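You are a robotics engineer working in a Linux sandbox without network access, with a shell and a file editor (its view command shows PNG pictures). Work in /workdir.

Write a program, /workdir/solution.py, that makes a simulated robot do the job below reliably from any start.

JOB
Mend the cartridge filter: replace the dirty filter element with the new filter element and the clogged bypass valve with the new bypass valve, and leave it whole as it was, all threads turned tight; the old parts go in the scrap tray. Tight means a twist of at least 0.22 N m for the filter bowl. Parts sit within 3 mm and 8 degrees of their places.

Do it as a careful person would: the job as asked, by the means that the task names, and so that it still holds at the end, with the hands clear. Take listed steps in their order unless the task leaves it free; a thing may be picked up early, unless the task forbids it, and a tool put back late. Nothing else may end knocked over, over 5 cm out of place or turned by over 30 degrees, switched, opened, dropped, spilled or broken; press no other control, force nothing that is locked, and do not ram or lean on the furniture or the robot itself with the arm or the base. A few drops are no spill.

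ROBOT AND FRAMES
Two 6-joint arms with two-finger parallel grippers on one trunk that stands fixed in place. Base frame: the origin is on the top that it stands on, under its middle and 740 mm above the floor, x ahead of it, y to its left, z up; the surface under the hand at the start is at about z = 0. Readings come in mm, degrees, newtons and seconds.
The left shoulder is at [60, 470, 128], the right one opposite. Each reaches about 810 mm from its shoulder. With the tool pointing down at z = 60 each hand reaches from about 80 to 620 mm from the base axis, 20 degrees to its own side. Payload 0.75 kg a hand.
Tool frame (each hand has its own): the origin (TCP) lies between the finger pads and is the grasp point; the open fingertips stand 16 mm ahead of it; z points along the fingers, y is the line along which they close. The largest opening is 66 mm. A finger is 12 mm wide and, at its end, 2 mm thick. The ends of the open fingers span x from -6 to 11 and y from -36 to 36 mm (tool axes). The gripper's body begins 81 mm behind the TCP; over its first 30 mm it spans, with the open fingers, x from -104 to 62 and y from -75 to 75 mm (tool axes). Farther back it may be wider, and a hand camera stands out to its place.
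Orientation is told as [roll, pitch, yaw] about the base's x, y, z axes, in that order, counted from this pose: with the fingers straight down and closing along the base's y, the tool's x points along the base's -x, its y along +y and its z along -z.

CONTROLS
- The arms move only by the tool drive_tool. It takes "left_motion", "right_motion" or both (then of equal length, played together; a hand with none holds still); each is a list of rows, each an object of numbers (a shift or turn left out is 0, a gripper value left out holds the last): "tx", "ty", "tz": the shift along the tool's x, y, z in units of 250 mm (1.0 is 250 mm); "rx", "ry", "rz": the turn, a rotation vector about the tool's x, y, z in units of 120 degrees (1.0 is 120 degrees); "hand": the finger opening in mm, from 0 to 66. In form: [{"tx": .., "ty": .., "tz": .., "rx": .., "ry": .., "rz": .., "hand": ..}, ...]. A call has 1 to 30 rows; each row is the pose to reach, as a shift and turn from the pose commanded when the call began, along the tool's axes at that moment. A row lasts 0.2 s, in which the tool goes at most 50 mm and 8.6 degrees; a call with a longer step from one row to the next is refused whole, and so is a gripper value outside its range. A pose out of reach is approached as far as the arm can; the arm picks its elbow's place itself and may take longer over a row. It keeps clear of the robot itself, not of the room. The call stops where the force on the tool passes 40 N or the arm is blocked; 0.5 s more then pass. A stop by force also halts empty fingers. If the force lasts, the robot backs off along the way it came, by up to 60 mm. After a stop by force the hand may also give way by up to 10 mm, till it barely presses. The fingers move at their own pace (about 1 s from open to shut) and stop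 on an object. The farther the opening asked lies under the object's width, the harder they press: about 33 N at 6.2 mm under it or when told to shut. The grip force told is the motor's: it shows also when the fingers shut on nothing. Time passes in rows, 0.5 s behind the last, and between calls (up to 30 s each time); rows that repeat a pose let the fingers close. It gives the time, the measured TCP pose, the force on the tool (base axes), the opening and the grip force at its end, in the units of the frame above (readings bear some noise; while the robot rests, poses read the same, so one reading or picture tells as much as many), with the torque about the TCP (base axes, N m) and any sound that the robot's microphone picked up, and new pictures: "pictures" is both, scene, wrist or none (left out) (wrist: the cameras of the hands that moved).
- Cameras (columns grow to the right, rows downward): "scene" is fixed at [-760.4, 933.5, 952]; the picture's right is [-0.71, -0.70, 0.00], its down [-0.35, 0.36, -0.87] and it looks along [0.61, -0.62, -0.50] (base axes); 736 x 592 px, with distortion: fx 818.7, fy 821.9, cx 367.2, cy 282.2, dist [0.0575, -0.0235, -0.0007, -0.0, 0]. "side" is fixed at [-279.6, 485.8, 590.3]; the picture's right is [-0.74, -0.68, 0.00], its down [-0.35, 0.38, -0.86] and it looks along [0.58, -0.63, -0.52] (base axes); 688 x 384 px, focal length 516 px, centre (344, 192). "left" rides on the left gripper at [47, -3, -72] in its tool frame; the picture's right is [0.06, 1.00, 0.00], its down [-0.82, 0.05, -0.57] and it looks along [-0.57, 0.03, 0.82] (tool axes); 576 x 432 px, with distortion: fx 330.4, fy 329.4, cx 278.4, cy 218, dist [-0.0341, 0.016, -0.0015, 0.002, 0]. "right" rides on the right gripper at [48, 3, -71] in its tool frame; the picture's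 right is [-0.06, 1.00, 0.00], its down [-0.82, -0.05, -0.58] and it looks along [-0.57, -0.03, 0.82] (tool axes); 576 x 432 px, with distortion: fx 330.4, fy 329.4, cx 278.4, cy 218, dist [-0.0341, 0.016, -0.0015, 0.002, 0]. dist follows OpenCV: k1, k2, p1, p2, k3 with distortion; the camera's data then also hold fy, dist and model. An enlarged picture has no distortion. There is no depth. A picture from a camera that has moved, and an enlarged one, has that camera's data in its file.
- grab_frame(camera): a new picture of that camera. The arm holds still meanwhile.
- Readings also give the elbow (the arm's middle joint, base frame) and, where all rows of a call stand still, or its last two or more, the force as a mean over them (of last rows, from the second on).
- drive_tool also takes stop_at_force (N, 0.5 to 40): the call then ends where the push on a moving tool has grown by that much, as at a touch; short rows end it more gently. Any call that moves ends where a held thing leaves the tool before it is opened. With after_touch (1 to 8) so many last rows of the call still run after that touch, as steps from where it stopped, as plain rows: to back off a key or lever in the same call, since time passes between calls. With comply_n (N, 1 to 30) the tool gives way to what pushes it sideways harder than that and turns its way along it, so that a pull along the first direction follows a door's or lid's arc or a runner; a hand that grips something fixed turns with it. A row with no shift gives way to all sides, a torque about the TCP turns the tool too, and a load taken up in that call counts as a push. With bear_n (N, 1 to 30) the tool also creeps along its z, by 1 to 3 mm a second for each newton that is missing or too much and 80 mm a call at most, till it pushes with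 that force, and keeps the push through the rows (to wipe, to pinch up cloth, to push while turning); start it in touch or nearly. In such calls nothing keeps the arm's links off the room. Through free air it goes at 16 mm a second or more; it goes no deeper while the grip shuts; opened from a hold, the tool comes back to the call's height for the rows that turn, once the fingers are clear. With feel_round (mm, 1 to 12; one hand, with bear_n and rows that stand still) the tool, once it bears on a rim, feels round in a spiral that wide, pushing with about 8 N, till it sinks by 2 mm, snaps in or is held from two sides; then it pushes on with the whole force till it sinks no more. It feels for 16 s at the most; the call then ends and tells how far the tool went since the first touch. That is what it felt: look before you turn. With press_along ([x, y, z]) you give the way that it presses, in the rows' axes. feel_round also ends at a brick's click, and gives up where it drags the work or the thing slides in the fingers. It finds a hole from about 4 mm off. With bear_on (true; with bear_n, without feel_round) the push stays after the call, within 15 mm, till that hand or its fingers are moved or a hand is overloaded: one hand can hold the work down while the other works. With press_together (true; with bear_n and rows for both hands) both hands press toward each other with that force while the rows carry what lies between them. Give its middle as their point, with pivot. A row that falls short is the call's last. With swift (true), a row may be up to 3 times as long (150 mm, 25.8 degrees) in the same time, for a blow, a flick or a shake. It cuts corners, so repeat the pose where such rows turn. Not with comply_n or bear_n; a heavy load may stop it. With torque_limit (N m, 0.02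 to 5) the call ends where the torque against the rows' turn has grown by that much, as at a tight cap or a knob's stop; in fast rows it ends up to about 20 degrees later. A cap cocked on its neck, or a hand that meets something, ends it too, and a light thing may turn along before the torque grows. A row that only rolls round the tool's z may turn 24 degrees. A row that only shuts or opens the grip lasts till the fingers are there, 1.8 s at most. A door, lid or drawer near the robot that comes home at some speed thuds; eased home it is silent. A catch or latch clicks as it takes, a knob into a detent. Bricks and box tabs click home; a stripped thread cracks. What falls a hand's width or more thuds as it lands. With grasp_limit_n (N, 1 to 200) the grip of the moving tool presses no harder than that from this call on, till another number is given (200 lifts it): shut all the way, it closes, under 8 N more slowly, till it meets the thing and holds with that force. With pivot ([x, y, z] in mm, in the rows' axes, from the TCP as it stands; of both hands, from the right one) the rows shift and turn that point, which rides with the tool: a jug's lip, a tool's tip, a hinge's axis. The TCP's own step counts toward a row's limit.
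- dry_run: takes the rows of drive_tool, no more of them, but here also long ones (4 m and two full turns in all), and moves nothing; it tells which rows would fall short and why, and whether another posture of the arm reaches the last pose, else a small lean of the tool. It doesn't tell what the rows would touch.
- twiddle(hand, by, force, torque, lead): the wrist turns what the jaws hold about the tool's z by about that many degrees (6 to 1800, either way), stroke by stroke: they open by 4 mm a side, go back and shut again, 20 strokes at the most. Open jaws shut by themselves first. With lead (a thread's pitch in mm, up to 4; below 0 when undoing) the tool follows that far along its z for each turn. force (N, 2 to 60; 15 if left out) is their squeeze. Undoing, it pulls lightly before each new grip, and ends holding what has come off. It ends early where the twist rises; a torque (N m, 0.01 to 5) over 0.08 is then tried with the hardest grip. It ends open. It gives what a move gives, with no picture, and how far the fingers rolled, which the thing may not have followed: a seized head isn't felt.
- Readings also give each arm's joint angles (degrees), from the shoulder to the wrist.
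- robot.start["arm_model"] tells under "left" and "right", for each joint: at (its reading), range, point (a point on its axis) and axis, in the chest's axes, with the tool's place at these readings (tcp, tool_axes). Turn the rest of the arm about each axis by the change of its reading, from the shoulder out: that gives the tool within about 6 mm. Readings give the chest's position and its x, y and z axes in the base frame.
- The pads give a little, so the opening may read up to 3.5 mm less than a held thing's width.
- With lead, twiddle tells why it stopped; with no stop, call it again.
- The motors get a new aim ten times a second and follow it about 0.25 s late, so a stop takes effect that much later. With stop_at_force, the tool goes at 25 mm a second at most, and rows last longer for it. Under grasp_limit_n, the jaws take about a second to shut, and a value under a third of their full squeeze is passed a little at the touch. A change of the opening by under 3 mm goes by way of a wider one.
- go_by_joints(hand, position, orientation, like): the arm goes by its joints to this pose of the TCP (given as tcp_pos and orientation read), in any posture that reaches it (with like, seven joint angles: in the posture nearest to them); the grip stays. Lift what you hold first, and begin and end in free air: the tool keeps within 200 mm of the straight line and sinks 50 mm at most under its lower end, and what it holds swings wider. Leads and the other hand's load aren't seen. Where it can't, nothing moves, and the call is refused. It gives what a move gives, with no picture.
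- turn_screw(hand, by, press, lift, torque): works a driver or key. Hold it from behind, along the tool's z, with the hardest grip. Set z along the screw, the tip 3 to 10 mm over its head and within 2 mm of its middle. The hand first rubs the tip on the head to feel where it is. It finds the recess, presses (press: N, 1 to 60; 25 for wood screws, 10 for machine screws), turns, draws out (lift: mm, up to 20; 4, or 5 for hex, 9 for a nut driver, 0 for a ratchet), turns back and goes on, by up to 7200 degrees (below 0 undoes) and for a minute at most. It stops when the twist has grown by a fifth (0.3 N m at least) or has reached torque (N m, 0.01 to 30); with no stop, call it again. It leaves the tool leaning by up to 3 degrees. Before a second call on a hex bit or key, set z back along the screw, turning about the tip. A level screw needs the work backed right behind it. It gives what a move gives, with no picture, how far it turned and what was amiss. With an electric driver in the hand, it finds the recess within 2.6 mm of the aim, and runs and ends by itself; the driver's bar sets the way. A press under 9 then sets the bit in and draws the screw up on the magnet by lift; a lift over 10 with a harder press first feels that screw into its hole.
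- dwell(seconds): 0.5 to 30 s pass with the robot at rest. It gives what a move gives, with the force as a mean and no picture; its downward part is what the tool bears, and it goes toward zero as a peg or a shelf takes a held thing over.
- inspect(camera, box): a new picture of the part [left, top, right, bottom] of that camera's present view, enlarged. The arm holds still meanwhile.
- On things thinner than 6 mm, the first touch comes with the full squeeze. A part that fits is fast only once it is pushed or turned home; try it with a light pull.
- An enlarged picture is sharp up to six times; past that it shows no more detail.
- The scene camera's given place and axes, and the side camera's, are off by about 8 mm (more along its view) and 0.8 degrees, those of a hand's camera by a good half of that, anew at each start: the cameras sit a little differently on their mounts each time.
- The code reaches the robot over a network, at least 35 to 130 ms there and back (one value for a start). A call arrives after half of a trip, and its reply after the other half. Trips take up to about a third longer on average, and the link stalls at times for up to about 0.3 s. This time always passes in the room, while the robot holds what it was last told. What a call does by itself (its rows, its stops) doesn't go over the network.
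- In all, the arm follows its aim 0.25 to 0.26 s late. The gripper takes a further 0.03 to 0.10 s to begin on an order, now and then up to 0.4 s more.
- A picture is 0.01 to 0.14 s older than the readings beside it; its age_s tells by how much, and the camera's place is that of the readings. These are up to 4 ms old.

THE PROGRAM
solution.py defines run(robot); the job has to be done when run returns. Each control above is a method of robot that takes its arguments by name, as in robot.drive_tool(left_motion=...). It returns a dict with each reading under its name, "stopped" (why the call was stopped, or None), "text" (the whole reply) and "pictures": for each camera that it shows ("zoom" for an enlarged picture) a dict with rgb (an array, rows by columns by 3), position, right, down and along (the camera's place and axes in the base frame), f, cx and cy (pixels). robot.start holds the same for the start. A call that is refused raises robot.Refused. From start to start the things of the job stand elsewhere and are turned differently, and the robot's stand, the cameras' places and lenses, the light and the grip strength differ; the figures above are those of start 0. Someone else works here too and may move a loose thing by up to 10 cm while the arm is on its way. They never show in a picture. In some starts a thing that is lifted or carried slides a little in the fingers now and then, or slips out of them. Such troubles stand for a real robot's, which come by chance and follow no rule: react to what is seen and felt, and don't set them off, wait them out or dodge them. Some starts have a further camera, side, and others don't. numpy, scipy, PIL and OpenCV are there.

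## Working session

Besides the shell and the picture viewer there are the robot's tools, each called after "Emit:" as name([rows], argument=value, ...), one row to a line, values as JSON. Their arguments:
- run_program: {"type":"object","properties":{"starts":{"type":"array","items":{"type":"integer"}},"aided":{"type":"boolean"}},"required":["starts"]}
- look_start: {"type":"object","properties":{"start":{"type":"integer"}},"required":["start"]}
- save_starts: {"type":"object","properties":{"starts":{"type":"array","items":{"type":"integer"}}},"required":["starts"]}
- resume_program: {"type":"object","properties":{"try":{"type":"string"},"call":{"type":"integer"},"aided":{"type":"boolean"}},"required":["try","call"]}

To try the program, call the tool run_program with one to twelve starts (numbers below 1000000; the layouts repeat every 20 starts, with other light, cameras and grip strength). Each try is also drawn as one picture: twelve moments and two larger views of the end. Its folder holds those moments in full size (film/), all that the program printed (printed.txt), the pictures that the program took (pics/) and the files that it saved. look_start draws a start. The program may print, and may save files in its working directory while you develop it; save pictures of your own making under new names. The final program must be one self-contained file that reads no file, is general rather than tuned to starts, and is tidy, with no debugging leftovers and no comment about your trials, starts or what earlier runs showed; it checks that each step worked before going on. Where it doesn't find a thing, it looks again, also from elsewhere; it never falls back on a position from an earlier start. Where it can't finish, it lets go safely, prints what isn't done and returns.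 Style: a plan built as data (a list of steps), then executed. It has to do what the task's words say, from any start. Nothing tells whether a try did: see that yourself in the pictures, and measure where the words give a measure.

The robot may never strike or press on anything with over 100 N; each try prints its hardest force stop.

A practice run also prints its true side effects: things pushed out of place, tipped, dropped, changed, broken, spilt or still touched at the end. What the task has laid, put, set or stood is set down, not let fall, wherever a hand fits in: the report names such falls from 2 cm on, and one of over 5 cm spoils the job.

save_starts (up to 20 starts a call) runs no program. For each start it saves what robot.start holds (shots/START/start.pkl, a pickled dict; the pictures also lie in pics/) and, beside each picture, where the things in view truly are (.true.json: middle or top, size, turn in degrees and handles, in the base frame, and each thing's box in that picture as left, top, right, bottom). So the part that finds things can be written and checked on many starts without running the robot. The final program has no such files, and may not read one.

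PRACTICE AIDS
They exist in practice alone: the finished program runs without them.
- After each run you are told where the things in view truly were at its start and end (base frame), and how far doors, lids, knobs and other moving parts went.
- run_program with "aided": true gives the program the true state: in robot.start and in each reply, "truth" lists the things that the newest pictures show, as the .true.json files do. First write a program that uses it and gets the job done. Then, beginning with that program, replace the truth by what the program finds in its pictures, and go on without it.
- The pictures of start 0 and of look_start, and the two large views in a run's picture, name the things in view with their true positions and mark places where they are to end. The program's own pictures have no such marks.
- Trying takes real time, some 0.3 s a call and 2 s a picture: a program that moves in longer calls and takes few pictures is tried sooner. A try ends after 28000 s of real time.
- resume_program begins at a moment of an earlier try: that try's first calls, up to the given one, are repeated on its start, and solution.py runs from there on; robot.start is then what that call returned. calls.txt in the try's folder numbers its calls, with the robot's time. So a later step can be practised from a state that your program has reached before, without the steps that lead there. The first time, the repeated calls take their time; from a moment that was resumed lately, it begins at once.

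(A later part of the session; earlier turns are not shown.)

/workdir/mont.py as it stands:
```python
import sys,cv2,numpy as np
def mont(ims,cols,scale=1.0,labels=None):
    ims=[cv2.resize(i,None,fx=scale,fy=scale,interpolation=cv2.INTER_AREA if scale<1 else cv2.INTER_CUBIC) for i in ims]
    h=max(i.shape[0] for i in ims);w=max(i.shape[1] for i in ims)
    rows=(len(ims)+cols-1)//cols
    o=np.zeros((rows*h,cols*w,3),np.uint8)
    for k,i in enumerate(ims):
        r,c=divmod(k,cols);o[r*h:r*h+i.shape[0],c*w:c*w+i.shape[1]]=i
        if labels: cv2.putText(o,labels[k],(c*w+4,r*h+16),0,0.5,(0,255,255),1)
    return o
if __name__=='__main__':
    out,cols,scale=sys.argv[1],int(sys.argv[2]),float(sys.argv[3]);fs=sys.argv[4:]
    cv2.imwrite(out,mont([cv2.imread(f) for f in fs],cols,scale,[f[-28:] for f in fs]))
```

```bash
cd /workdir && ls && wc -l src/* exp/* && cat src/10_geometry.py src/20_shapes.py
```

```text
exp
ls_truth.py
mont.py
pics
runs
shots
solution.py
src
start0
v
    164 src/10_geometry.py
     29 src/20_shapes.py
    145 src/30_vision.py
    233 src/40_arm.py
     20 exp/a1.py
     19 exp/a2.py
     24 exp/a3.py
     38 exp/ba.py
     44 exp/base.py
     16 exp/bp.py
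     18 exp/c1.py
     12 exp/c2.py
     27 exp/c3.py
     17 exp/c4.py
     36 exp/common.py
     20 exp/dev.py
     24 exp/e1.py
     24 exp/e2.py
     16 exp/e3.py
     34 exp/f1.py
     20 exp/kin.py
     55 exp/s1.py
      7 exp/s2.py
   6588 exp/views1.pkl
   6545 exp/views2.pkl
     39 exp/vis0.py
  14214 total
import itertools
from dataclasses import dataclass

import cv2
import numpy as np
from scipy.ndimage import gaussian_filter1d
from scipy.spatial.transform import Rotation

# ---------------------------------------------------------------------------
# Geometry. Lengths are in mm, angles in radians, poses are 4 x 4 matrices.
# ---------------------------------------------------------------------------

DEG = np.pi / 180
X, Y, Z = np.eye(3)


def unit(v):
    return v / np.maximum(np.linalg.norm(v, axis=-1, keepdims=True), 1e-12)


def length(v):
    return float(np.linalg.norm(v))


def pose(turn=np.eye(3), place=(0, 0, 0)):
    result = np.eye(4)
    result[:3, :3], result[:3, 3] = turn, place
    return result


def shift(place):
    return pose(place=place)


def spin(vector):
    """The rotation matrix of a rotation vector."""
    return cv2.Rodrigues(np.asarray(vector, float))[0]


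def spin_of(turn):
    return Rotation.from_matrix(turn).as_rotvec()


def nudge(six):
    return pose(spin(six[3:]), six[:3])


def inverse(frame):
    return pose(frame[:3, :3].T, -frame[:3, :3].T @ frame[:3, 3])


def offset(start, end):
    """Shift and rotation vector from one pose to another, in the axes of the first."""
    step = inverse(start) @ end
    return np.r_[step[:3, 3], spin_of(step[:3, :3])]


def carry(frame, points):
    return np.asarray(points) @ frame[:3, :3].T + frame[:3, 3]


def angle_between(a, b):
    return float(np.arctan2(length(np.cross(a, b)), np.dot(a, b)))


def swing(a, b):
    """The shortest rotation that takes direction a to direction b."""
    axis = np.cross(a, b)
    if length(axis) < 1e-9:
        axis = np.cross(a, X if abs(a[0]) < 0.9 else Y)
    return spin(unit(axis) * angle_between(a, b))


def flat_pose(x, y, yaw=0.0, z=0.0):
    return pose(spin(Z * yaw), (x, y, z))


def slopes(function, at, step=1e-5):
    """Value and Jacobian of a vector function."""
    value = function(at)
    return value, np.array([(function(at + step * e) - value) / step for e in np.eye(len(at))]).T


class Solid:
    """A convex body between two rings of corners.

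    `lines` names the edges that show in pictures: o outline, t top rim, b bottom rim.
    """

    def __init__(self, low, high, lines="", colour=None):
        low, high = np.array(low, float), np.array(high, float)
        self.corners, self.lines, self.colour = np.vstack([low, high]), lines, colour
        self.middle = self.corners.mean(0)
        self.radius = np.linalg.norm(self.corners - self.middle, axis=1).max()
        low_next, high_next = np.roll(low, -1, 0), np.roll(high, -1, 0)
        self.normals = np.vstack([unit(np.cross(high_next - low, high - low_next)), -Z, Z])
        self.limits = (self.corners @ self.normals.T).max(0)
        self.segments = np.stack([np.vstack([low, high, low]), np.vstack([low_next, high_next, high])], 1)

    def showing(self, eye):
        facing = self.normals @ eye > self.limits
        side, bottom, top = facing[:-2], facing[-2], facing[-1]
        outline = "o" in self.lines
        return np.r_[(side | bottom) if "b" in self.lines else (side != bottom) & outline,
                     (side | top) if "t" in self.lines else (side != top) & outline,
                     (side != np.roll(side, 1)) & outline]

    def hides(self, points, eye, margin):
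        sight = unit(points - eye)
        near = np.linalg.norm(np.cross(sight, self.middle - eye), axis=1) < self.radius + 2 * abs(margin)
        room = self.limits + margin - points[near] @ self.normals.T
        rate = (eye - points[near]) @ self.normals.T + 1e-12
        enter = np.where(rate < 0, room / rate, 0).max(1, initial=0)
        leave = np.where(rate > 0, room / rate, 1).min(1, initial=1)
        near[near] = enter < leave
        return near

    def distance(self, points):
        """A lower bound of each point's distance; negative inside."""
        return (points @ self.normals.T - self.limits).max(-1)


def drum(radius, z0, z1, lines="", colour=None, at=(0, 0), top_radius=None, sides=36):
    turn = np.arange(sides) * 2 * np.pi / sides

    def ring(r, z):
        return np.c_[at[0] + r * np.cos(turn), at[1] + r * np.sin(turn), np.full(sides, z)]
    return Solid(ring(radius, z0), ring(top_radius or radius, z1), lines, colour)


def slab(half_x, half_y, corner, z0, z1, lines="", colour=None, at=(0, 0), draft=0.0):
    turn = np.concatenate([(k + np.linspace(0, 1, 4)) * np.pi / 2 for k in range(4)])
    centres = np.repeat([(1, 1), (-1, 1), (-1, -1), (1, -1)], 4, 0) * (half_x - corner, half_y - corner)

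    def ring(r, z):
        return np.c_[at + centres + r * np.c_[np.cos(turn), np.sin(turn)], np.full(16, z)]
    return Solid(ring(corner - draft, z0), ring(corner, z1), lines, colour)


def hidden(points, eye, bodies, margin):
    """Which points the bodies, given as (solids, pose), hide from the eye."""
    result = np.zeros(len(points), bool)
    for solids, frame in bodies:
        back = inverse(frame)
        local, local_eye = carry(back, points), carry(back, eye)
        for solid in solids:
            result |= solid.hides(local, local_eye, margin)
    return result


def edge_samples(solids, eye, spacing):
    """Points and directions on those edges of a shape that an eye in its frame sees."""
    ends = np.concatenate([s.segments[s.showing(eye)] for s in solids])
    run = ends[:, 1] - ends[:, 0]
    size = np.linalg.norm(run, axis=1)
    total = np.cumsum(size)
    marks = np.arange(spacing / 2, total[-1], spacing)
    which = np.searchsorted(total, marks)
    along = unit(run[which])
    points = ends[which, 1] - along * (total[which] - marks)[:, None]
    keep = ~hidden(points, eye, [(solids, np.eye(4))], -0.15)
    return points[keep], along[keep]


# ---------------------------------------------------------------------------
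# Shapes
# ---------------------------------------------------------------------------

OPEN = 66.0
CORNERS = list(itertools.product((1, -1), (1, -1)))

HEAD = [slab(62, 52, 6, 0, 6, "o", "red"), slab(41.1, 41.1, 7, 6, 26, "t", "pale"),
        *[drum(6.3, 6, 7, "t", at=(53.1 * a, 43.1 * b), sides=20) for a, b in CORNERS],
        *[drum(4.4, 7, 11, at=(53.1 * a, 43.1 * b), sides=8) for a, b in CORNERS],
        *[slab(9, 7, 1, 9, 23, at=(-50, 20 * a)) for a in (1, -1)]]
BOWL = [drum(38, 0, 10, "o"), drum(35, 10, 86, top_radius=33), drum(31.3, 86, 87, "t", top_radius=31.2),
        drum(20.8, 87, 104, sides=6)]


def finger_wedges(gap, depth, lines=""):
    """Both fingers in the tool frame, from their tips back over the given depth."""
    def ring(back, side):
        x0, x1 = -1.66 - 0.316 * back, 8.33 + 0.218 * back
        y0, y1 = gap / 2 + 0.077 * back, gap / 2 + 1.64 + 0.375 * back
        return [(x, side * y, 15.74 - back) for x, y in ((x0, y0), (x1, y0), (x1, y1), (x0, y1))][::side]
    return [Solid(ring(depth, side), ring(0, side), lines) for side in (1, -1)]


def finger_shape(gap):
    knuckles = [slab(24, 19, 4, -81, -34, at=(1, side * (gap / 2 + 21))) for side in (1, -1)]
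    return finger_wedges(gap, 40, "o") + finger_wedges(gap, 75) + knuckles
```

```bash
cd /workdir && cat src/30_vision.py src/40_arm.py
```

```text
# ---------------------------------------------------------------------------
# Pictures, and fitting a shape's edges to them
# ---------------------------------------------------------------------------

class View:
    """A picture without distortion, its camera's pose, and what of the robot blocks it."""

    def __init__(self, picture):
        rgb = np.ascontiguousarray(picture["rgb"])
        self.f = picture["f"]
        self.centre = cx, cy = np.array([picture["cx"], picture["cy"]]) - 0.5
        if "dist" in picture:
            lens, ideal = (np.array([[self.f, 0, cx], [0, fy, cy], [0, 0, 1]]) for fy in (picture["fy"], self.f))
            rgb = cv2.undistort(rgb, lens, np.array(picture["dist"], float), None, ideal)
        self.rgb = rgb
        self.size = np.array(rgb.shape[1::-1])
        axes = np.c_[picture["right"], picture["down"], picture["along"]]
        self.pose = self.told = pose(Rotation.from_matrix(axes).as_matrix(), picture["position"])
        self.blockers = []

    @property
    def eye(self):
        return self.pose[:3, 3]

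    def project(self, points):
        local = carry(inverse(self.pose), points)
        return self.centre + self.f * local[..., :2] / np.maximum(local[..., 2:], 1)

    def holds(self, pixels, border=5):
        return np.all((pixels > border) & (pixels < self.size - 1 - border), axis=-1)

    def sees(self, points, others=(), margin=1.5):
        return self.holds(self.project(points)) & ~hidden(points, self.eye, [*self.blockers, *others], margin)

    def edges_of(self, solids, frame, others=(), gap_px=3.0):
        """Points on the shape's visible edges, in its own frame, and the edges' normals in the picture."""
        eye = carry(inverse(frame), self.eye)
        points, along = edge_samples(solids, eye, gap_px * max(length(eye), 60) / self.f)
        keep = self.sees(carry(frame, points), others)
        points, along = points[keep], along[keep]
        run = self.project(carry(frame, points + 0.1 * along)) - self.project(carry(frame, points))
        return points, unit(run)[:, ::-1] * (1, -1)

    def nearest_edges(self, pixels, normals, reach):
        """Where the picture has an edge along each normal, and how clear it is (0 to 1)."""
        steps = np.arange(-reach - 3, reach + 3.01, 0.5)
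        line = pixels[:, None] + steps[:, None] * normals[:, None]
        beside = (normals[:, ::-1] * (1, -1))[:, None]
        image = self.rgb.astype(np.float32)
        profile = sum(sample(image, line + k * beside) for k in (-1, 0, 1)) / 3
        slope = np.linalg.norm(gaussian_filter1d(profile, 1.2, axis=1, order=1), axis=2)
        strength = np.minimum(8 * slope / (gaussian_filter1d(profile.max(2), 4, axis=1) + 25), 1)
        strength *= (slope > np.roll(slope, 1, 1)) & (slope >= np.roll(slope, -1, 1)) & (abs(steps) <= reach)
        row = np.arange(len(pixels))
        best = np.clip((strength * np.exp(-(steps / reach) ** 2)).argmax(1), 1, len(steps) - 2)
        before, peak, after = (slope[row, best + k] for k in (-1, 0, 1))
        away = steps[best] + 0.25 * np.clip((after - before) / np.maximum(2 * peak - before - after, 1e-6), -1, 1)
        return pixels + away[:, None] * normals, np.clip((strength[row, best] - 0.15) / 0.85, 0, 1)

    def edge_maps(self, blur):
        """How much each pixel is an edge, for each of eight directions of the normal."""
        image = np.log(cv2.GaussianBlur(self.rgb.astype(np.float32), (0, 0), 1.0) + 20)
        dx, dy = cv2.Sobel(image, -1, 1, 0), cv2.Sobel(image, -1, 0, 1)
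        maps = [np.minimum(np.linalg.norm(dx * float(np.cos(a)) + dy * float(np.sin(a)), axis=2), 1)
                for a in np.arange(8) * np.pi / 8]
        maps = np.array([cv2.GaussianBlur(maps[k] - maps[k - 4], (0, 0), blur) for k in range(8)])
        maps[:, :4] = maps[:, -4:] = maps[:, :, :4] = maps[:, :, -4:] = 0
        return maps

    def edge_support(self, maps, points, normals):
        """Summed edge strength for each row of trial points."""
        direction = np.round(np.arctan2(normals[:, 1], normals[:, 0]) * 8 / np.pi).astype(int) % 8
        pixels = self.project(points).round().astype(int).clip(0, self.size - 1)
        return maps[direction, pixels[..., 1], pixels[..., 0]].sum(-1)


def sample(image, pixels):
    pixels = pixels.astype(np.float32)
    return cv2.remap(image, pixels[..., 0], pixels[..., 1], cv2.INTER_LINEAR, borderMode=cv2.BORDER_REPLICATE)


def lattice(*spans):
    """All combinations of values from -span to span, for (span, step) pairs."""
    axes = [np.arange(-round(span / step), round(span / step) + 1) * step for span, step in spans]
    return np.stack(np.meshgrid(*axes, indexing="ij"), -1).reshape(-1, len(spans))


def spread(mm, degrees):
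    """The covariance of a pose with these standard deviations."""
    return np.diag(np.r_[np.broadcast_to(mm, 3), np.broadcast_to(degrees, 3) * DEG] ** 2)


@dataclass
class Fit:
    """A fitted pose. The edges' misfit at pose @ nudge(x) is gain @ x + misfit."""
    pose: np.ndarray
    matched: float = 0.0
    count: int = 0
    gain: np.ndarray = None
    misfit: np.ndarray = None


def fit_edges(views, solids, expected, covariance, others=(), reaches=(6, 4, 3, 2, 2), start=None):
    """Refine a shape's pose until its edges lie on those of the pictures."""
    result = Fit(expected if start is None else start)
    stiffness = np.linalg.inv(covariance)
    for reach in reaches:
        frame, found = result.pose, []
        for view in views:
            points, normals = view.edges_of(solids, frame, others)
            if len(points):
                pixels, clarity = view.nearest_edges(view.project(carry(frame, points)), normals, reach)
                found.append((clarity, *slopes(
                    lambda x: ((view.project(carry(frame @ nudge(x), points)) - pixels) * normals).sum(1),
                    np.zeros(6))))
        if sum(len(f[0]) for f in found) < 12:
            return Fit(frame)
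        clarity, misfit, gain = map(np.concatenate, zip(*found))
        step = np.zeros(6)
        for _ in range(5):
            weight = np.sqrt(clarity) / (1 + (4 * (misfit + gain @ step) / reach) ** 2) / max(1, reach / 3)
            rows = gain * weight[:, None]
            step = -np.linalg.solve(rows.T @ rows + stiffness,
                                    rows.T @ (weight * misfit) + stiffness @ offset(expected, frame))
        misfit = misfit + gain @ step
        summary = np.linalg.qr(np.c_[rows, weight * misfit], mode="r")[:6]
        result = Fit(frame @ nudge(step), float(np.mean((abs(misfit) < 1) & (clarity > 0.05))), len(misfit),
                     summary[:, :6], summary[:, 6])
    return result


def best_trial(view, solids, frame, trials, others=()):
    """Of many poses near `frame`, the one whose edges the picture supports best."""
    points, normals = view.edges_of(solids, frame, others, gap_px=6)
    placed = points @ trials[:, :3, :3].transpose(0, 2, 1) + trials[:, None, :3, 3]
    return trials[view.edge_support(view.edge_maps(2.5), placed, normals).argmax()]


def turned_about(place, vectors):
    """Poses that turn about a place by each of the rotation vectors."""
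    frames = np.tile(np.eye(4), (len(vectors), 1, 1))
    frames[:, :3, :3] = Rotation.from_rotvec(vectors).as_matrix()
    return shift(place) @ frames @ shift(-place)


# ---------------------------------------------------------------------------
# The arms. All poses outside Linkage are in the filter's frame: its origin is
# on the bench under the filter's axis.
# ---------------------------------------------------------------------------

SIDES = ("left", "right")
POINTING_DOWN = np.diag([-1.0, 1.0, -1.0])


class Trouble(Exception):
    """A step did not work out."""


class Linkage:
    """An arm as its motors know it: waist, shoulder, elbow, forearm roll, wrist pitch, wrist roll."""

    def __init__(self, model, chest):
        points = np.array(model["point"]) + chest
        tool = pose(np.array(model["tool_axes"]).T, model["tcp"] + chest)
        self.shoulder = points[1]
        self.upper, self.fore = length(points[3] - points[1]), length(points[5] - points[3])
        self.hand = length(tool[:3, 3] - points[5])
        self.low = np.array([-170, -85, 18, -100, 12, -170]) * DEG
        self.high = np.array([170, 78, 160, 100, 123, 170]) * DEG

    def chain(self, q):
        """Elbow, wrist and tool pose."""
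        turn = spin(Z * q[0]) @ spin(Y * q[1])
        elbow = self.shoulder + turn[:, 2] * self.upper
        turn = turn @ spin(Y * q[2])
        wrist = elbow + turn[:, 2] * self.fore
        turn = turn @ spin(Z * q[3]) @ spin(Y * q[4]) @ spin(Z * q[5])
        return elbow, wrist, pose(turn, wrist + turn[:, 2] * self.hand)

    def tool(self, q):
        return self.chain(q)[2]

    def joints(self, tool):
        """Joint angles for a pose; out of reach, the elbow comes out straight."""
        wrist = tool[:3, 3] - tool[:3, 2] * self.hand - self.shoulder
        cosine = (wrist @ wrist - self.upper ** 2 - self.fore ** 2) / (2 * self.upper * self.fore)
        elbow = np.arccos(np.clip(cosine, -1, 1))
        waist = np.arctan2(wrist[1], wrist[0])
        shoulder = (np.arctan2(np.hypot(*wrist[:2]), wrist[2])
                    - np.arctan2(self.fore * np.sin(elbow), self.upper + self.fore * np.cos(elbow)))
        rest = (spin(Z * waist) @ spin(Y * (shoulder + elbow))).T @ tool[:3, :3]
        return np.array([waist, shoulder, elbow, np.arctan2(rest[1, 2], rest[0, 2]),
                         np.arccos(np.clip(rest[2, 2], -1, 1)), np.arctan2(rest[2, 1], -rest[2, 0])])

    def allows(self, q):
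        return bool(np.all((q > self.low) & (q < self.high)))


def told_tool(reading, side):
    turn = Rotation.from_euler("xyz", reading[f"{side}_orientation"], degrees=True).as_matrix()
    return pose(turn @ POINTING_DOWN, reading[f"{side}_tcp_pos"])


class Calibration:
    """Where one arm's hand and camera truly are, learnt from pictures of the fingers and the filter.

    The unknowns: six joint offsets, the shoulder's pose, and the camera's seat on the hand.
    """

    DOUBT = np.r_[np.array([0.1, 1, 1, 5, 2.5, 5]) * DEG, 25, 25, 4, np.array([0.5, 0.5, 4]) * DEG,
                  5, 5, 5, np.full(3, 0.4 * DEG)]
    SCATTER = spread(0.3, 0.08)

    def __init__(self, linkage, told_mount):
        self.linkage, self.told_mount = linkage, told_mount
        self.stand = np.eye(4)
        self.values = np.zeros(len(self.DOUBT))
        self.covariance = np.diag(self.DOUBT ** 2)
        self.sightings = []

    def base(self, values):
        shoulder = self.linkage.shoulder
        return self.stand @ shift(shoulder) @ nudge(values[6:12]) @ shift(-shoulder)

    def mount(self, values):
        return self.told_mount @ nudge(values[12:])

    def camera(self, q, values):
        return self.base(values) @ self.linkage.tool(q + values[:6]) @ self.mount(values)

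    def tool(self, q):
        return self.base(self.values) @ self.linkage.tool(q + self.values[:6])

    def joints(self, tool):
        return self.linkage.joints(inverse(self.base(self.values)) @ tool) - self.values[:6]

    def doubt(self, q):
        """The covariance of the filter's pose as the camera would see it at these joints."""
        camera = self.camera(q, self.values)
        _, gain = slopes(lambda v: offset(np.eye(4), camera @ inverse(self.camera(q, v))), self.values)
        return gain @ self.covariance @ gain.T + self.SCATTER

    def learn(self, camera, view, fit):
        """Add a sighting. camera(values) is the camera's pose in the frame of the thing seen."""
        damping = np.linalg.inv(np.linalg.cholesky(np.eye(6) + fit.gain @ self.SCATTER @ fit.gain.T))
        seen = inverse(view.pose) @ fit.pose
        self.sightings.append(lambda v: damping @ (fit.gain @ offset(seen, inverse(camera(v))) + fit.misfit))
        for _ in range(3):
            normal, pull = np.diag(self.DOUBT ** -2), self.values / self.DOUBT ** 2
            for sighting in self.sightings:
                misfit, gain = slopes(sighting, self.values)
                weight = 1 if sighting is self.sightings[-1] else 1 / (1 + misfit @ misfit / 25)
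                normal, pull = normal + weight * gain.T @ gain, pull + weight * gain.T @ misfit
            self.covariance = np.linalg.inv(normal)
            self.values = self.values - self.covariance @ pull


class Link:
    """The robot, and its newest readings."""

    def __init__(self, robot):
        self.robot, self.reading = robot, dict(robot.start)

    def call(self, control, **arguments):
        try:
            reply = getattr(self.robot, control)(**arguments)
        except self.robot.Refused as refusal:
            raise Trouble(f"{control} was refused: {refusal}") from refusal
        self.reading.update(reply)
        return reply


class Arm:
    """Moves one hand along straight lines to true poses, making up for the joints' friction."""

    DEAD_BAND = np.array([0.15, 0.6, 0.5, 0.15, 0.2, 0.2]) * DEG
    SAG = np.array([0, 0.5, 0, 0, 0, 0]) * DEG

    def __init__(self, link, side):
        start = link.robot.start
        self.link, self.side = link, side
        self.linkage = Linkage(start["arm_model"][side], np.array(start["chest position"]))
        self.model = Calibration(self.linkage, inverse(told_tool(start, side)) @ View(start["pictures"][side]).told)
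        self.lead = np.zeros(6)

    def read(self, name):
        return np.array(self.link.reading[f"{self.side}_{name}"])

    @property
    def q(self):
        return self.linkage.joints(told_tool(self.link.reading, self.side))

    @property
    def tool(self):
        return self.model.tool(self.q)

    @property
    def gap(self):
        return float(self.read("finger_gap"))

    def reaches(self, tool):
        return self.linkage.allows(self.model.joints(tool))

    def line(self, start, end, stride):
        """Joint angles along a straight line; the wrist rolls the way that its range allows."""
        first, last = self.model.joints(start), self.model.joints(end)
        lean = spin_of(swing(start[:3, 2], end[:3, 2]))
        count = max(1, int(np.ceil(length(end[:3, 3] - start[:3, 3]) / stride)))
        while True:
            path = [first]
            for share in np.arange(1, count + 1) / count:
                place = start[:3, 3] + share * (end[:3, 3] - start[:3, 3])
                q = self.model.joints(pose(spin(lean * share) @ start[:3, :3], place))
                path.append(np.r_[q[:5], first[5] + share * (last[5] - first[5])])
            tools = [self.linkage.tool(q) for q in path]
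            widest = max(length(offset(a, b)[3:]) for a, b in zip(tools, tools[1:]))
            if widest < 6.5 * DEG or count > 200:
                return path[1:]
            count = int(count * widest / (6.5 * DEG)) + 1

    def follow(self, path, hand=None, **options):
        """Drive through joint angles. Each joint's aim leads it by its dead band, in the way that it turns."""
        for first in range(0, len(path), 30):
            before = previous = self.q
            lead, rows = self.lead, []
            aim = self.linkage.tool(before + lead - self.SAG)
            for q in path[first:first + 30]:
                lead = np.clip(lead + 10 * (q - previous), -self.DEAD_BAND, self.DEAD_BAND)
                step = offset(aim, self.linkage.tool(q + lead - self.SAG)) / np.repeat([250, 120 * DEG], 3)
                rows.append(dict(zip(("tx", "ty", "tz", "rx", "ry", "rz"), step.tolist())))
                previous = q
            if hand is not None:
                rows[0]["hand"] = float(hand)
            reply = self.link.call("drive_tool", **{f"{self.side}_motion": rows}, **options)
            stuck = abs(self.q - before) < 0.1 * DEG
            self.lead = np.clip(lead + stuck * (previous - self.q), -self.DEAD_BAND, self.DEAD_BAND)
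            if reply["stopped"]:
                self.lead = np.zeros(6)
                return reply["stopped"]
        return None

    def move(self, *tools, stride=30.0, **options):
        """Go through the poses in straight lines."""
        corners = [self.tool, *tools]
        path = [q for start, end in zip(corners, tools) for q in self.line(start, end, stride)]
        return self.follow(path + path[-1:], **options)

    def settle(self, tool, across=0.6, height=1.5, tries=5):
        """Correct the hand's pose until it is read within the tolerances."""
        for _ in range(tries):
            miss = tool[:3, 3] - self.tool[:3, 3]
            if length(miss[:2]) < across and abs(miss[2]) < height:
                break
            self.move(tool)

    def grip(self, opening, **options):
        self.link.call("drive_tool", **{f"{self.side}_motion": [{"hand": float(opening)}]}, **options)

    def picture(self):
        """A view from the hand's camera, and the joint angles at which it was taken."""
        view = View(self.link.call("grab_frame", camera=self.side)["pictures"][self.side])
        q = self.linkage.joints(view.told @ inverse(self.model.told_mount))
        view.pose = self.model.camera(q, self.model.values)
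        view.blockers = [(finger_shape(self.gap), self.model.tool(q))]
        return view, q

    def find_fingers(self):
        """Learn the camera's seat on the hand from the fingers' outlines."""
        view, _ = self.picture()
        view.pose, view.blockers = self.model.told_mount, []
        fingers = finger_shape(self.gap)
        start = best_trial(view, fingers, np.eye(4), np.array([shift(s) for s in lattice((14, 1), (14, 1), (16, 2))]))
        fit = fit_edges([view], fingers, start, spread(3, 0.5))
        if fit.matched > 0.7:
            self.model.learn(self.model.mount, view, fit)
        return fit.matched > 0.7
```

```bash
cd /workdir && cat exp/dev.py exp/common.py exp/e3.py; ls runs/006_start7 runs/006_start7/pics; cat runs/006_start7/dbg.txt | cut -c1-260 | tail -40
```

```text
# ---- dev harness: records all replies ----
import pickle,time as _time,traceback,sys
_LOG=[];_TXT=open('dbg.txt','w') if not globals().get('REPLAY') else sys.stdout
np.set_printoptions(precision=1,suppress=True,linewidth=220)
def dbg(*a): print(f'[{len(_LOG)-1}]',*[round(x,2) if isinstance(x,float) else x for x in a],file=_TXT,flush=True)
def _pack(r):
    d={k:v for k,v in r.items() if k!='pictures'}
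    d['pictures']={c:{k:(v if k!='rgb' else cv2.imencode('.png',v[...,::-1])[1]) for k,v in p.items()} for c,p in r.get('pictures',{}).items()}
    return d
class Rec:
    def __init__(s,r): s._r=r;s.start=r.start;s.Refused=r.Refused;_LOG.append(('start',{},_pack(r.start)))
    def __getattr__(s,n):
        def f(**k):
            r=getattr(s._r,n)(**k);_LOG.append((n,k,_pack(r)))
            t=[l for l in r['text'].split('\n') if not l.startswith(('left_','right_','time','chest','left joints','right joints')) and 'of its own' not in l and l]
            if (t and n!='grab_frame') or r['stopped']: dbg('  >>',n,r['stopped'],t)
            return r
        return f
def dump(): pickle.dump(_LOG,open('log.pkl','wb'))
def ps(T): return f'{T[:3,3]} z{(T[:3,2]*57.3)[:2]}'
def hand_pose(p,yaw=0,pitch=0,roll=0): return pose(spin(Z*yaw*DEG)@spin(Y*pitch*DEG)@spin(X*roll*DEG)@POINTING_DOWN,p)
def lifted(solids,dz): return [Solid(s.corners[:len(s.corners)//2]+Z*dz,s.corners[len(s.corners)//2:]+Z*dz,s.lines,s.colour) for s in solids]
FILTER=HEAD+lifted(BOWL,26)
def sight(a,shape=FILTER,others=()):
    v,q=a.picture();C=a.model.doubt(q);start=np.eye(4);d=np.sqrt(np.trace(C[:3,:3]))
    if d>4: start=best_trial(v,shape,start,turned_about(v.eye,lattice((11,.6),(11,.6),(9,1.5))*DEG@v.pose[:3,:3].T))
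    f=fit_edges([v],shape,np.eye(4),C*4,others,(8,6,4,3,2,2),start)
    dbg('sight',a.side,'doubt',d,'off',offset(np.eye(4),f.pose)/[1,1,1,DEG,DEG,DEG],f.matched,f.count)
    if f.matched>.6: a.model.learn(lambda x:a.model.camera(q,x),v,f)
    return v
def setup(robot,sides):
    link=Link(robot);arms={s:Arm(link,s) for s in SIDES}
    T={t['name']:t for t in robot.start['truth']};B=np.array(T['filter bowl']['centre'])*[1,1,0]
    for s,a in arms.items():
        a.model.stand=shift(-B);dbg(a.find_fingers())
        a.park=hand_pose(np.array([240,420 if s=='left' else -420,280])-B);a.move(a.park)
    for s in sides:
        a=arms[s];g=1 if s=='left' else -1
        for cam,yaw in(((-60,60,340),0),((-130,-20,280),0),((-20,130,280),-70),((-90,20,240),-20),((-30,-60,270),70),((-70,0,230),20)):
            cam=np.array(cam)*[1,g,1];R=hand_pose([0,0,0],yaw*g)[:3,:3]
            R=swing(R@unit(np.array([-.33,0,1])),unit(Z*20-cam))@R;t=pose(R,cam-R@[47,0,-72])
            if not a.reaches(t): dbg('unreach');continue
            a.move(t);dbg('miss',a.tool[:3,3]-t[:3,3]);sight(a)
        dbg(a.model.values/np.r_[[DEG]*6,1,1,1,[DEG]*3,1,1,1,[DEG]*3])
        if s!=sides[-1]: a.move(a.park)
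    return link,arms,B
def zoom_at(link,cam,P,half):
    c=link.robot.start['pictures'][cam]; d=np.array(P)-c['position']; z=d@c['along']
    u,v=c['cx']+c['f']*d@c['right']/z,c['cy']+c['f']*d@c['down']/z; h=c['f']*half/z
    H,W=c['rgb'].shape[:2]
    return link.call('inspect',camera=cam,box=[int(x) for x in(max(0,u-h),max(0,v-h),min(W,u+h),min(H,v+h))])
def truth(link,B,*w):
    r=link.call('dry_run',left_motion=[{}])
    for t in r['truth']:
        if any(k in t['name'] for k in w): dbg('   T',t['name'],np.array(t['centre'])-B,'yaw',t['yaw'],'tilt',t['tilt'],t['foot_top_z'])
def st(a,tag): dbg(tag,ps(a.tool),'q6',a.q[5]/DEG,'F',a.read('wrist_force'),'Mz',float(a.read('moment')[2]),'gap',a.gap,float(a.read('grip_force')))
def run(robot):
    robot=Rec(robot)
    try:
        link,arms,B=setup(robot,['left']);a=arms['left']
        for z in(170,140,123):
            t=hand_pose([0,0,z],-60);a.move(t,hand=56);st(a,'down');a.settle(t);st(a,'settled')
        a.picture();zoom_at(link,'scene',B+Z*80,90)
        a.grip(0);st(a,'grip');truth(link,B,'bowl')
        for i in range(8):
            r=link.call('twiddle',hand='left',by=-180,force=30,lead=-3,torque=1.0);st(a,'tw');zoom_at(link,'scene',B+Z*80,90);truth(link,B,'bowl')
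            if a.gap<38: break
        a.picture()
        a.move(hand_pose([0,0,160],-60),stride=5);st(a,'up');truth(link,B,'bowl')
        a.move(hand_pose([0,0,225],-60),stride=5);st(a,'up');a.picture();zoom_at(link,'scene',B+Z*80,90);truth(link,B,'bowl','dirty','clog')
    except Exception: dbg(traceback.format_exc())
    finally: dump()
runs/006_start7:
calls.txt
dbg.txt
film
film.png
log.pkl
pics
printed.txt
solution.py

runs/006_start7/pics:
000_left.json
000_left.png
000_right.json
000_right.png
000_scene.json
000_scene.png
000_side.json
000_side.png
001_left.json
001_left.png
003_right.json
003_right.png
007_left.json
007_left.png
010_left.json
010_left.png
012_left.json
012_left.png
015_left.json
015_left.png
017_left.json
017_left.png
020_left.json
020_left.png
036_left.json
036_left.png
037_zoom.json
037_zoom.png
043_zoom.json
043_zoom.png
047_zoom.json
047_zoom.png
051_zoom.json
051_zoom.png
055_zoom.json
055_zoom.png
057_left.json
057_left.png
061_left.json
061_left.png
062_zoom.json
062_zoom.png
[14] sight left doubt 0.92 off [-0.4  1.1 -0.2  0.1  0.   0. ] 0.97 376
[15] miss [ 1.1  0.3 -3.8]
[16] sight left doubt 0.69 off [-0.1  0.2 -0.1 -0.  -0.  -0. ] 0.92 344
[16] [-0.   0.1 -0.3 -1.4 -0.2  2.3  0.7  4.2  0.6  0.1 -0.1 -0.1  1.   1.9 -3.4  0.7  0.3 -0.3]
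[17] down [ -0.4  -1.  173.5] z[ 0.6 -0.6] q6 -2.14 F [-5.7  7.1 -3.5] Mz -0.03 gap 55.9 0.2
[18] settled [ -0.3  -0.4 170.9] z[ 0.1 -0.1] q6 -1.91 F [-4.3  6.2 -0.8] Mz -0.05 gap 55.9 0.1
[19] down [ -0.6   2.1 138.2] z[-0.5  0.6] q6 -2.16 F [0.5 0.2 1.8] Mz -0.01 gap 55.9 0.0
[23] settled [  0.2   0.  141. ] z[-0.1 -0.1] q6 -1.82 F [0.2 0.7 1. ] Mz 0.01 gap 55.9 0.1
[24] down [ -0.3   1.4 129.3] z[ 0.2 -0.1] q6 -1.95 F [ 0.3 -0.4 14.7] Mz 0.01 gap 55.9 0.1
[28]   >> drive_tool stopped in row 2 (left hand): the force on the tool passed its limit at 46 N (the readings are from after the stop); the commanded pose is now the measured one ['stops so far: 1, the hardest at 46 N', 'stopped in row 2 (left hand): the for
[29]   >> drive_tool None ['stops so far: 1, the hardest at 46 N']
[29] settled [  0.4   0.7 129.6] z[ 0.3 -0.4] q6 -3.39 F [-4.   7.4 11.5] Mz 0.22 gap 55.9 0.0
[32]   >> drive_tool None ['stops so far: 1, the hardest at 46 N']
[32] grip [  0.1  -0.3 129.5] z[ 0.4 -0.5] q6 -2.73 F [-4.4  8.  10.7] Mz 0.05 gap 39.1 20.8
[33]   >> dry_run None ['every row is in reach']
[33]    T filter bowl [ 0.  0. 78.] yaw -90.0 tilt 0 [26.0, 130.0]
[34]   >> twiddle None ['stops so far: 1, the hardest at 46 N', 'fingers rolled: -180.0', 'strokes: 5']
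[34] tw [  0.6   0.  133.9] z[-0.5  0.1] q6 -104.5 F [ 1.1 -3.2  0.7] Mz -0.02 gap 66.0 0.1
[36]   >> dry_run None ['every row is in reach']
[36]    T filter bowl [ 0.  0. 79.] yaw 87.0 tilt 0 [27.0, 131.0]
[37]   >> twiddle None ['stops so far: 1, the hardest at 46 N', 'fingers rolled: -180.0', 'strokes: 2']
[37] tw [ -1.1  -0.4 131.8] z[ 0.1 -0. ] q6 -111.9 F [ 1.8 -4.6  3. ] Mz 0.0 gap 65.8 0.1
[39]   >> dry_run None ['every row is in reach']
[39]    T filter bowl [ 0.  0. 80.] yaw -93.0 tilt 0 [29.0, 132.0]
[40]   >> twiddle None ['stops so far: 1, the hardest at 46 N', 'fingers rolled: -180.0', 'strokes: 2']
[40] tw [  0.5   0.2 134.2] z[0.1 0.1] q6 -110.63 F [ 2.2 -3.1  1.5] Mz 0.0 gap 59.6 0.1
[42]   >> dry_run None ['every row is in reach']
[42]    T filter bowl [ 0.  0. 82.] yaw 88.0 tilt 0 [30.0, 133.0]
[43]   >> twiddle the arm has no room for the strokes ['stops so far: 1, the hardest at 46 N', 'fingers rolled: -155.0', 'strokes: 5', 'stopped: the arm has no room for the strokes']
[43] tw [ -0.2  -0.4 137.2] z[-0.5 -0. ] q6 -175.45 F [-1.   1.6  0.5] Mz -0.03 gap 36.3 21.0
[45]   >> dry_run None ['every row is in reach']
[45]    T filter bowl [ 0.  0. 83.] yaw -138.0 tilt 0 [31.0, 134.0]
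[47]   >> drive_tool stopped in row 27 (left hand): the held thing left the tool; the commanded pose is now the measured one ['stops so far: 1, the hardest at 46 N', 'stopped in row 27 (left hand): the held thing left the tool; the commanded pose is now the me
[47] up [  0.4   0.1 163.6] z[ 0.3 -0.2] q6 -15.51 F [-0.9  2.6 -0.4] Mz -0.02 gap 0.0 13.8
[48]   >> dry_run None ['every row is in reach']
[48]    T filter bowl [ 0.  0. 82.] yaw 80.0 tilt 0 [30.0, 133.0]
[49]   >> drive_tool None ['stops so far: 1, the hardest at 46 N']
[49] up [  0.2  -1.3 223.3] z[-0.1 -0.3] q6 -2.1 F [-1.3  3.  -0.4] Mz 0.03 gap 0.0 13.7
[52]   >> dry_run None ['every row is in reach']
[52]    T filter bowl [ 0.  0. 82.] yaw 80.0 tilt 0 [30.0, 133.0]
```

```bash
cd /workdir && rm -f v/*; python3 mont.py v/m.png 3 0.8 runs/006_start7/pics/036_left.png runs/006_start7/pics/057_left.png runs/006_start7/pics/055_zoom.png runs/006_start7/pics/020_left.png runs/006_start7/pics/007_left.png runs/006_start7/pics/000_side.png
```

```text
(no output)
```

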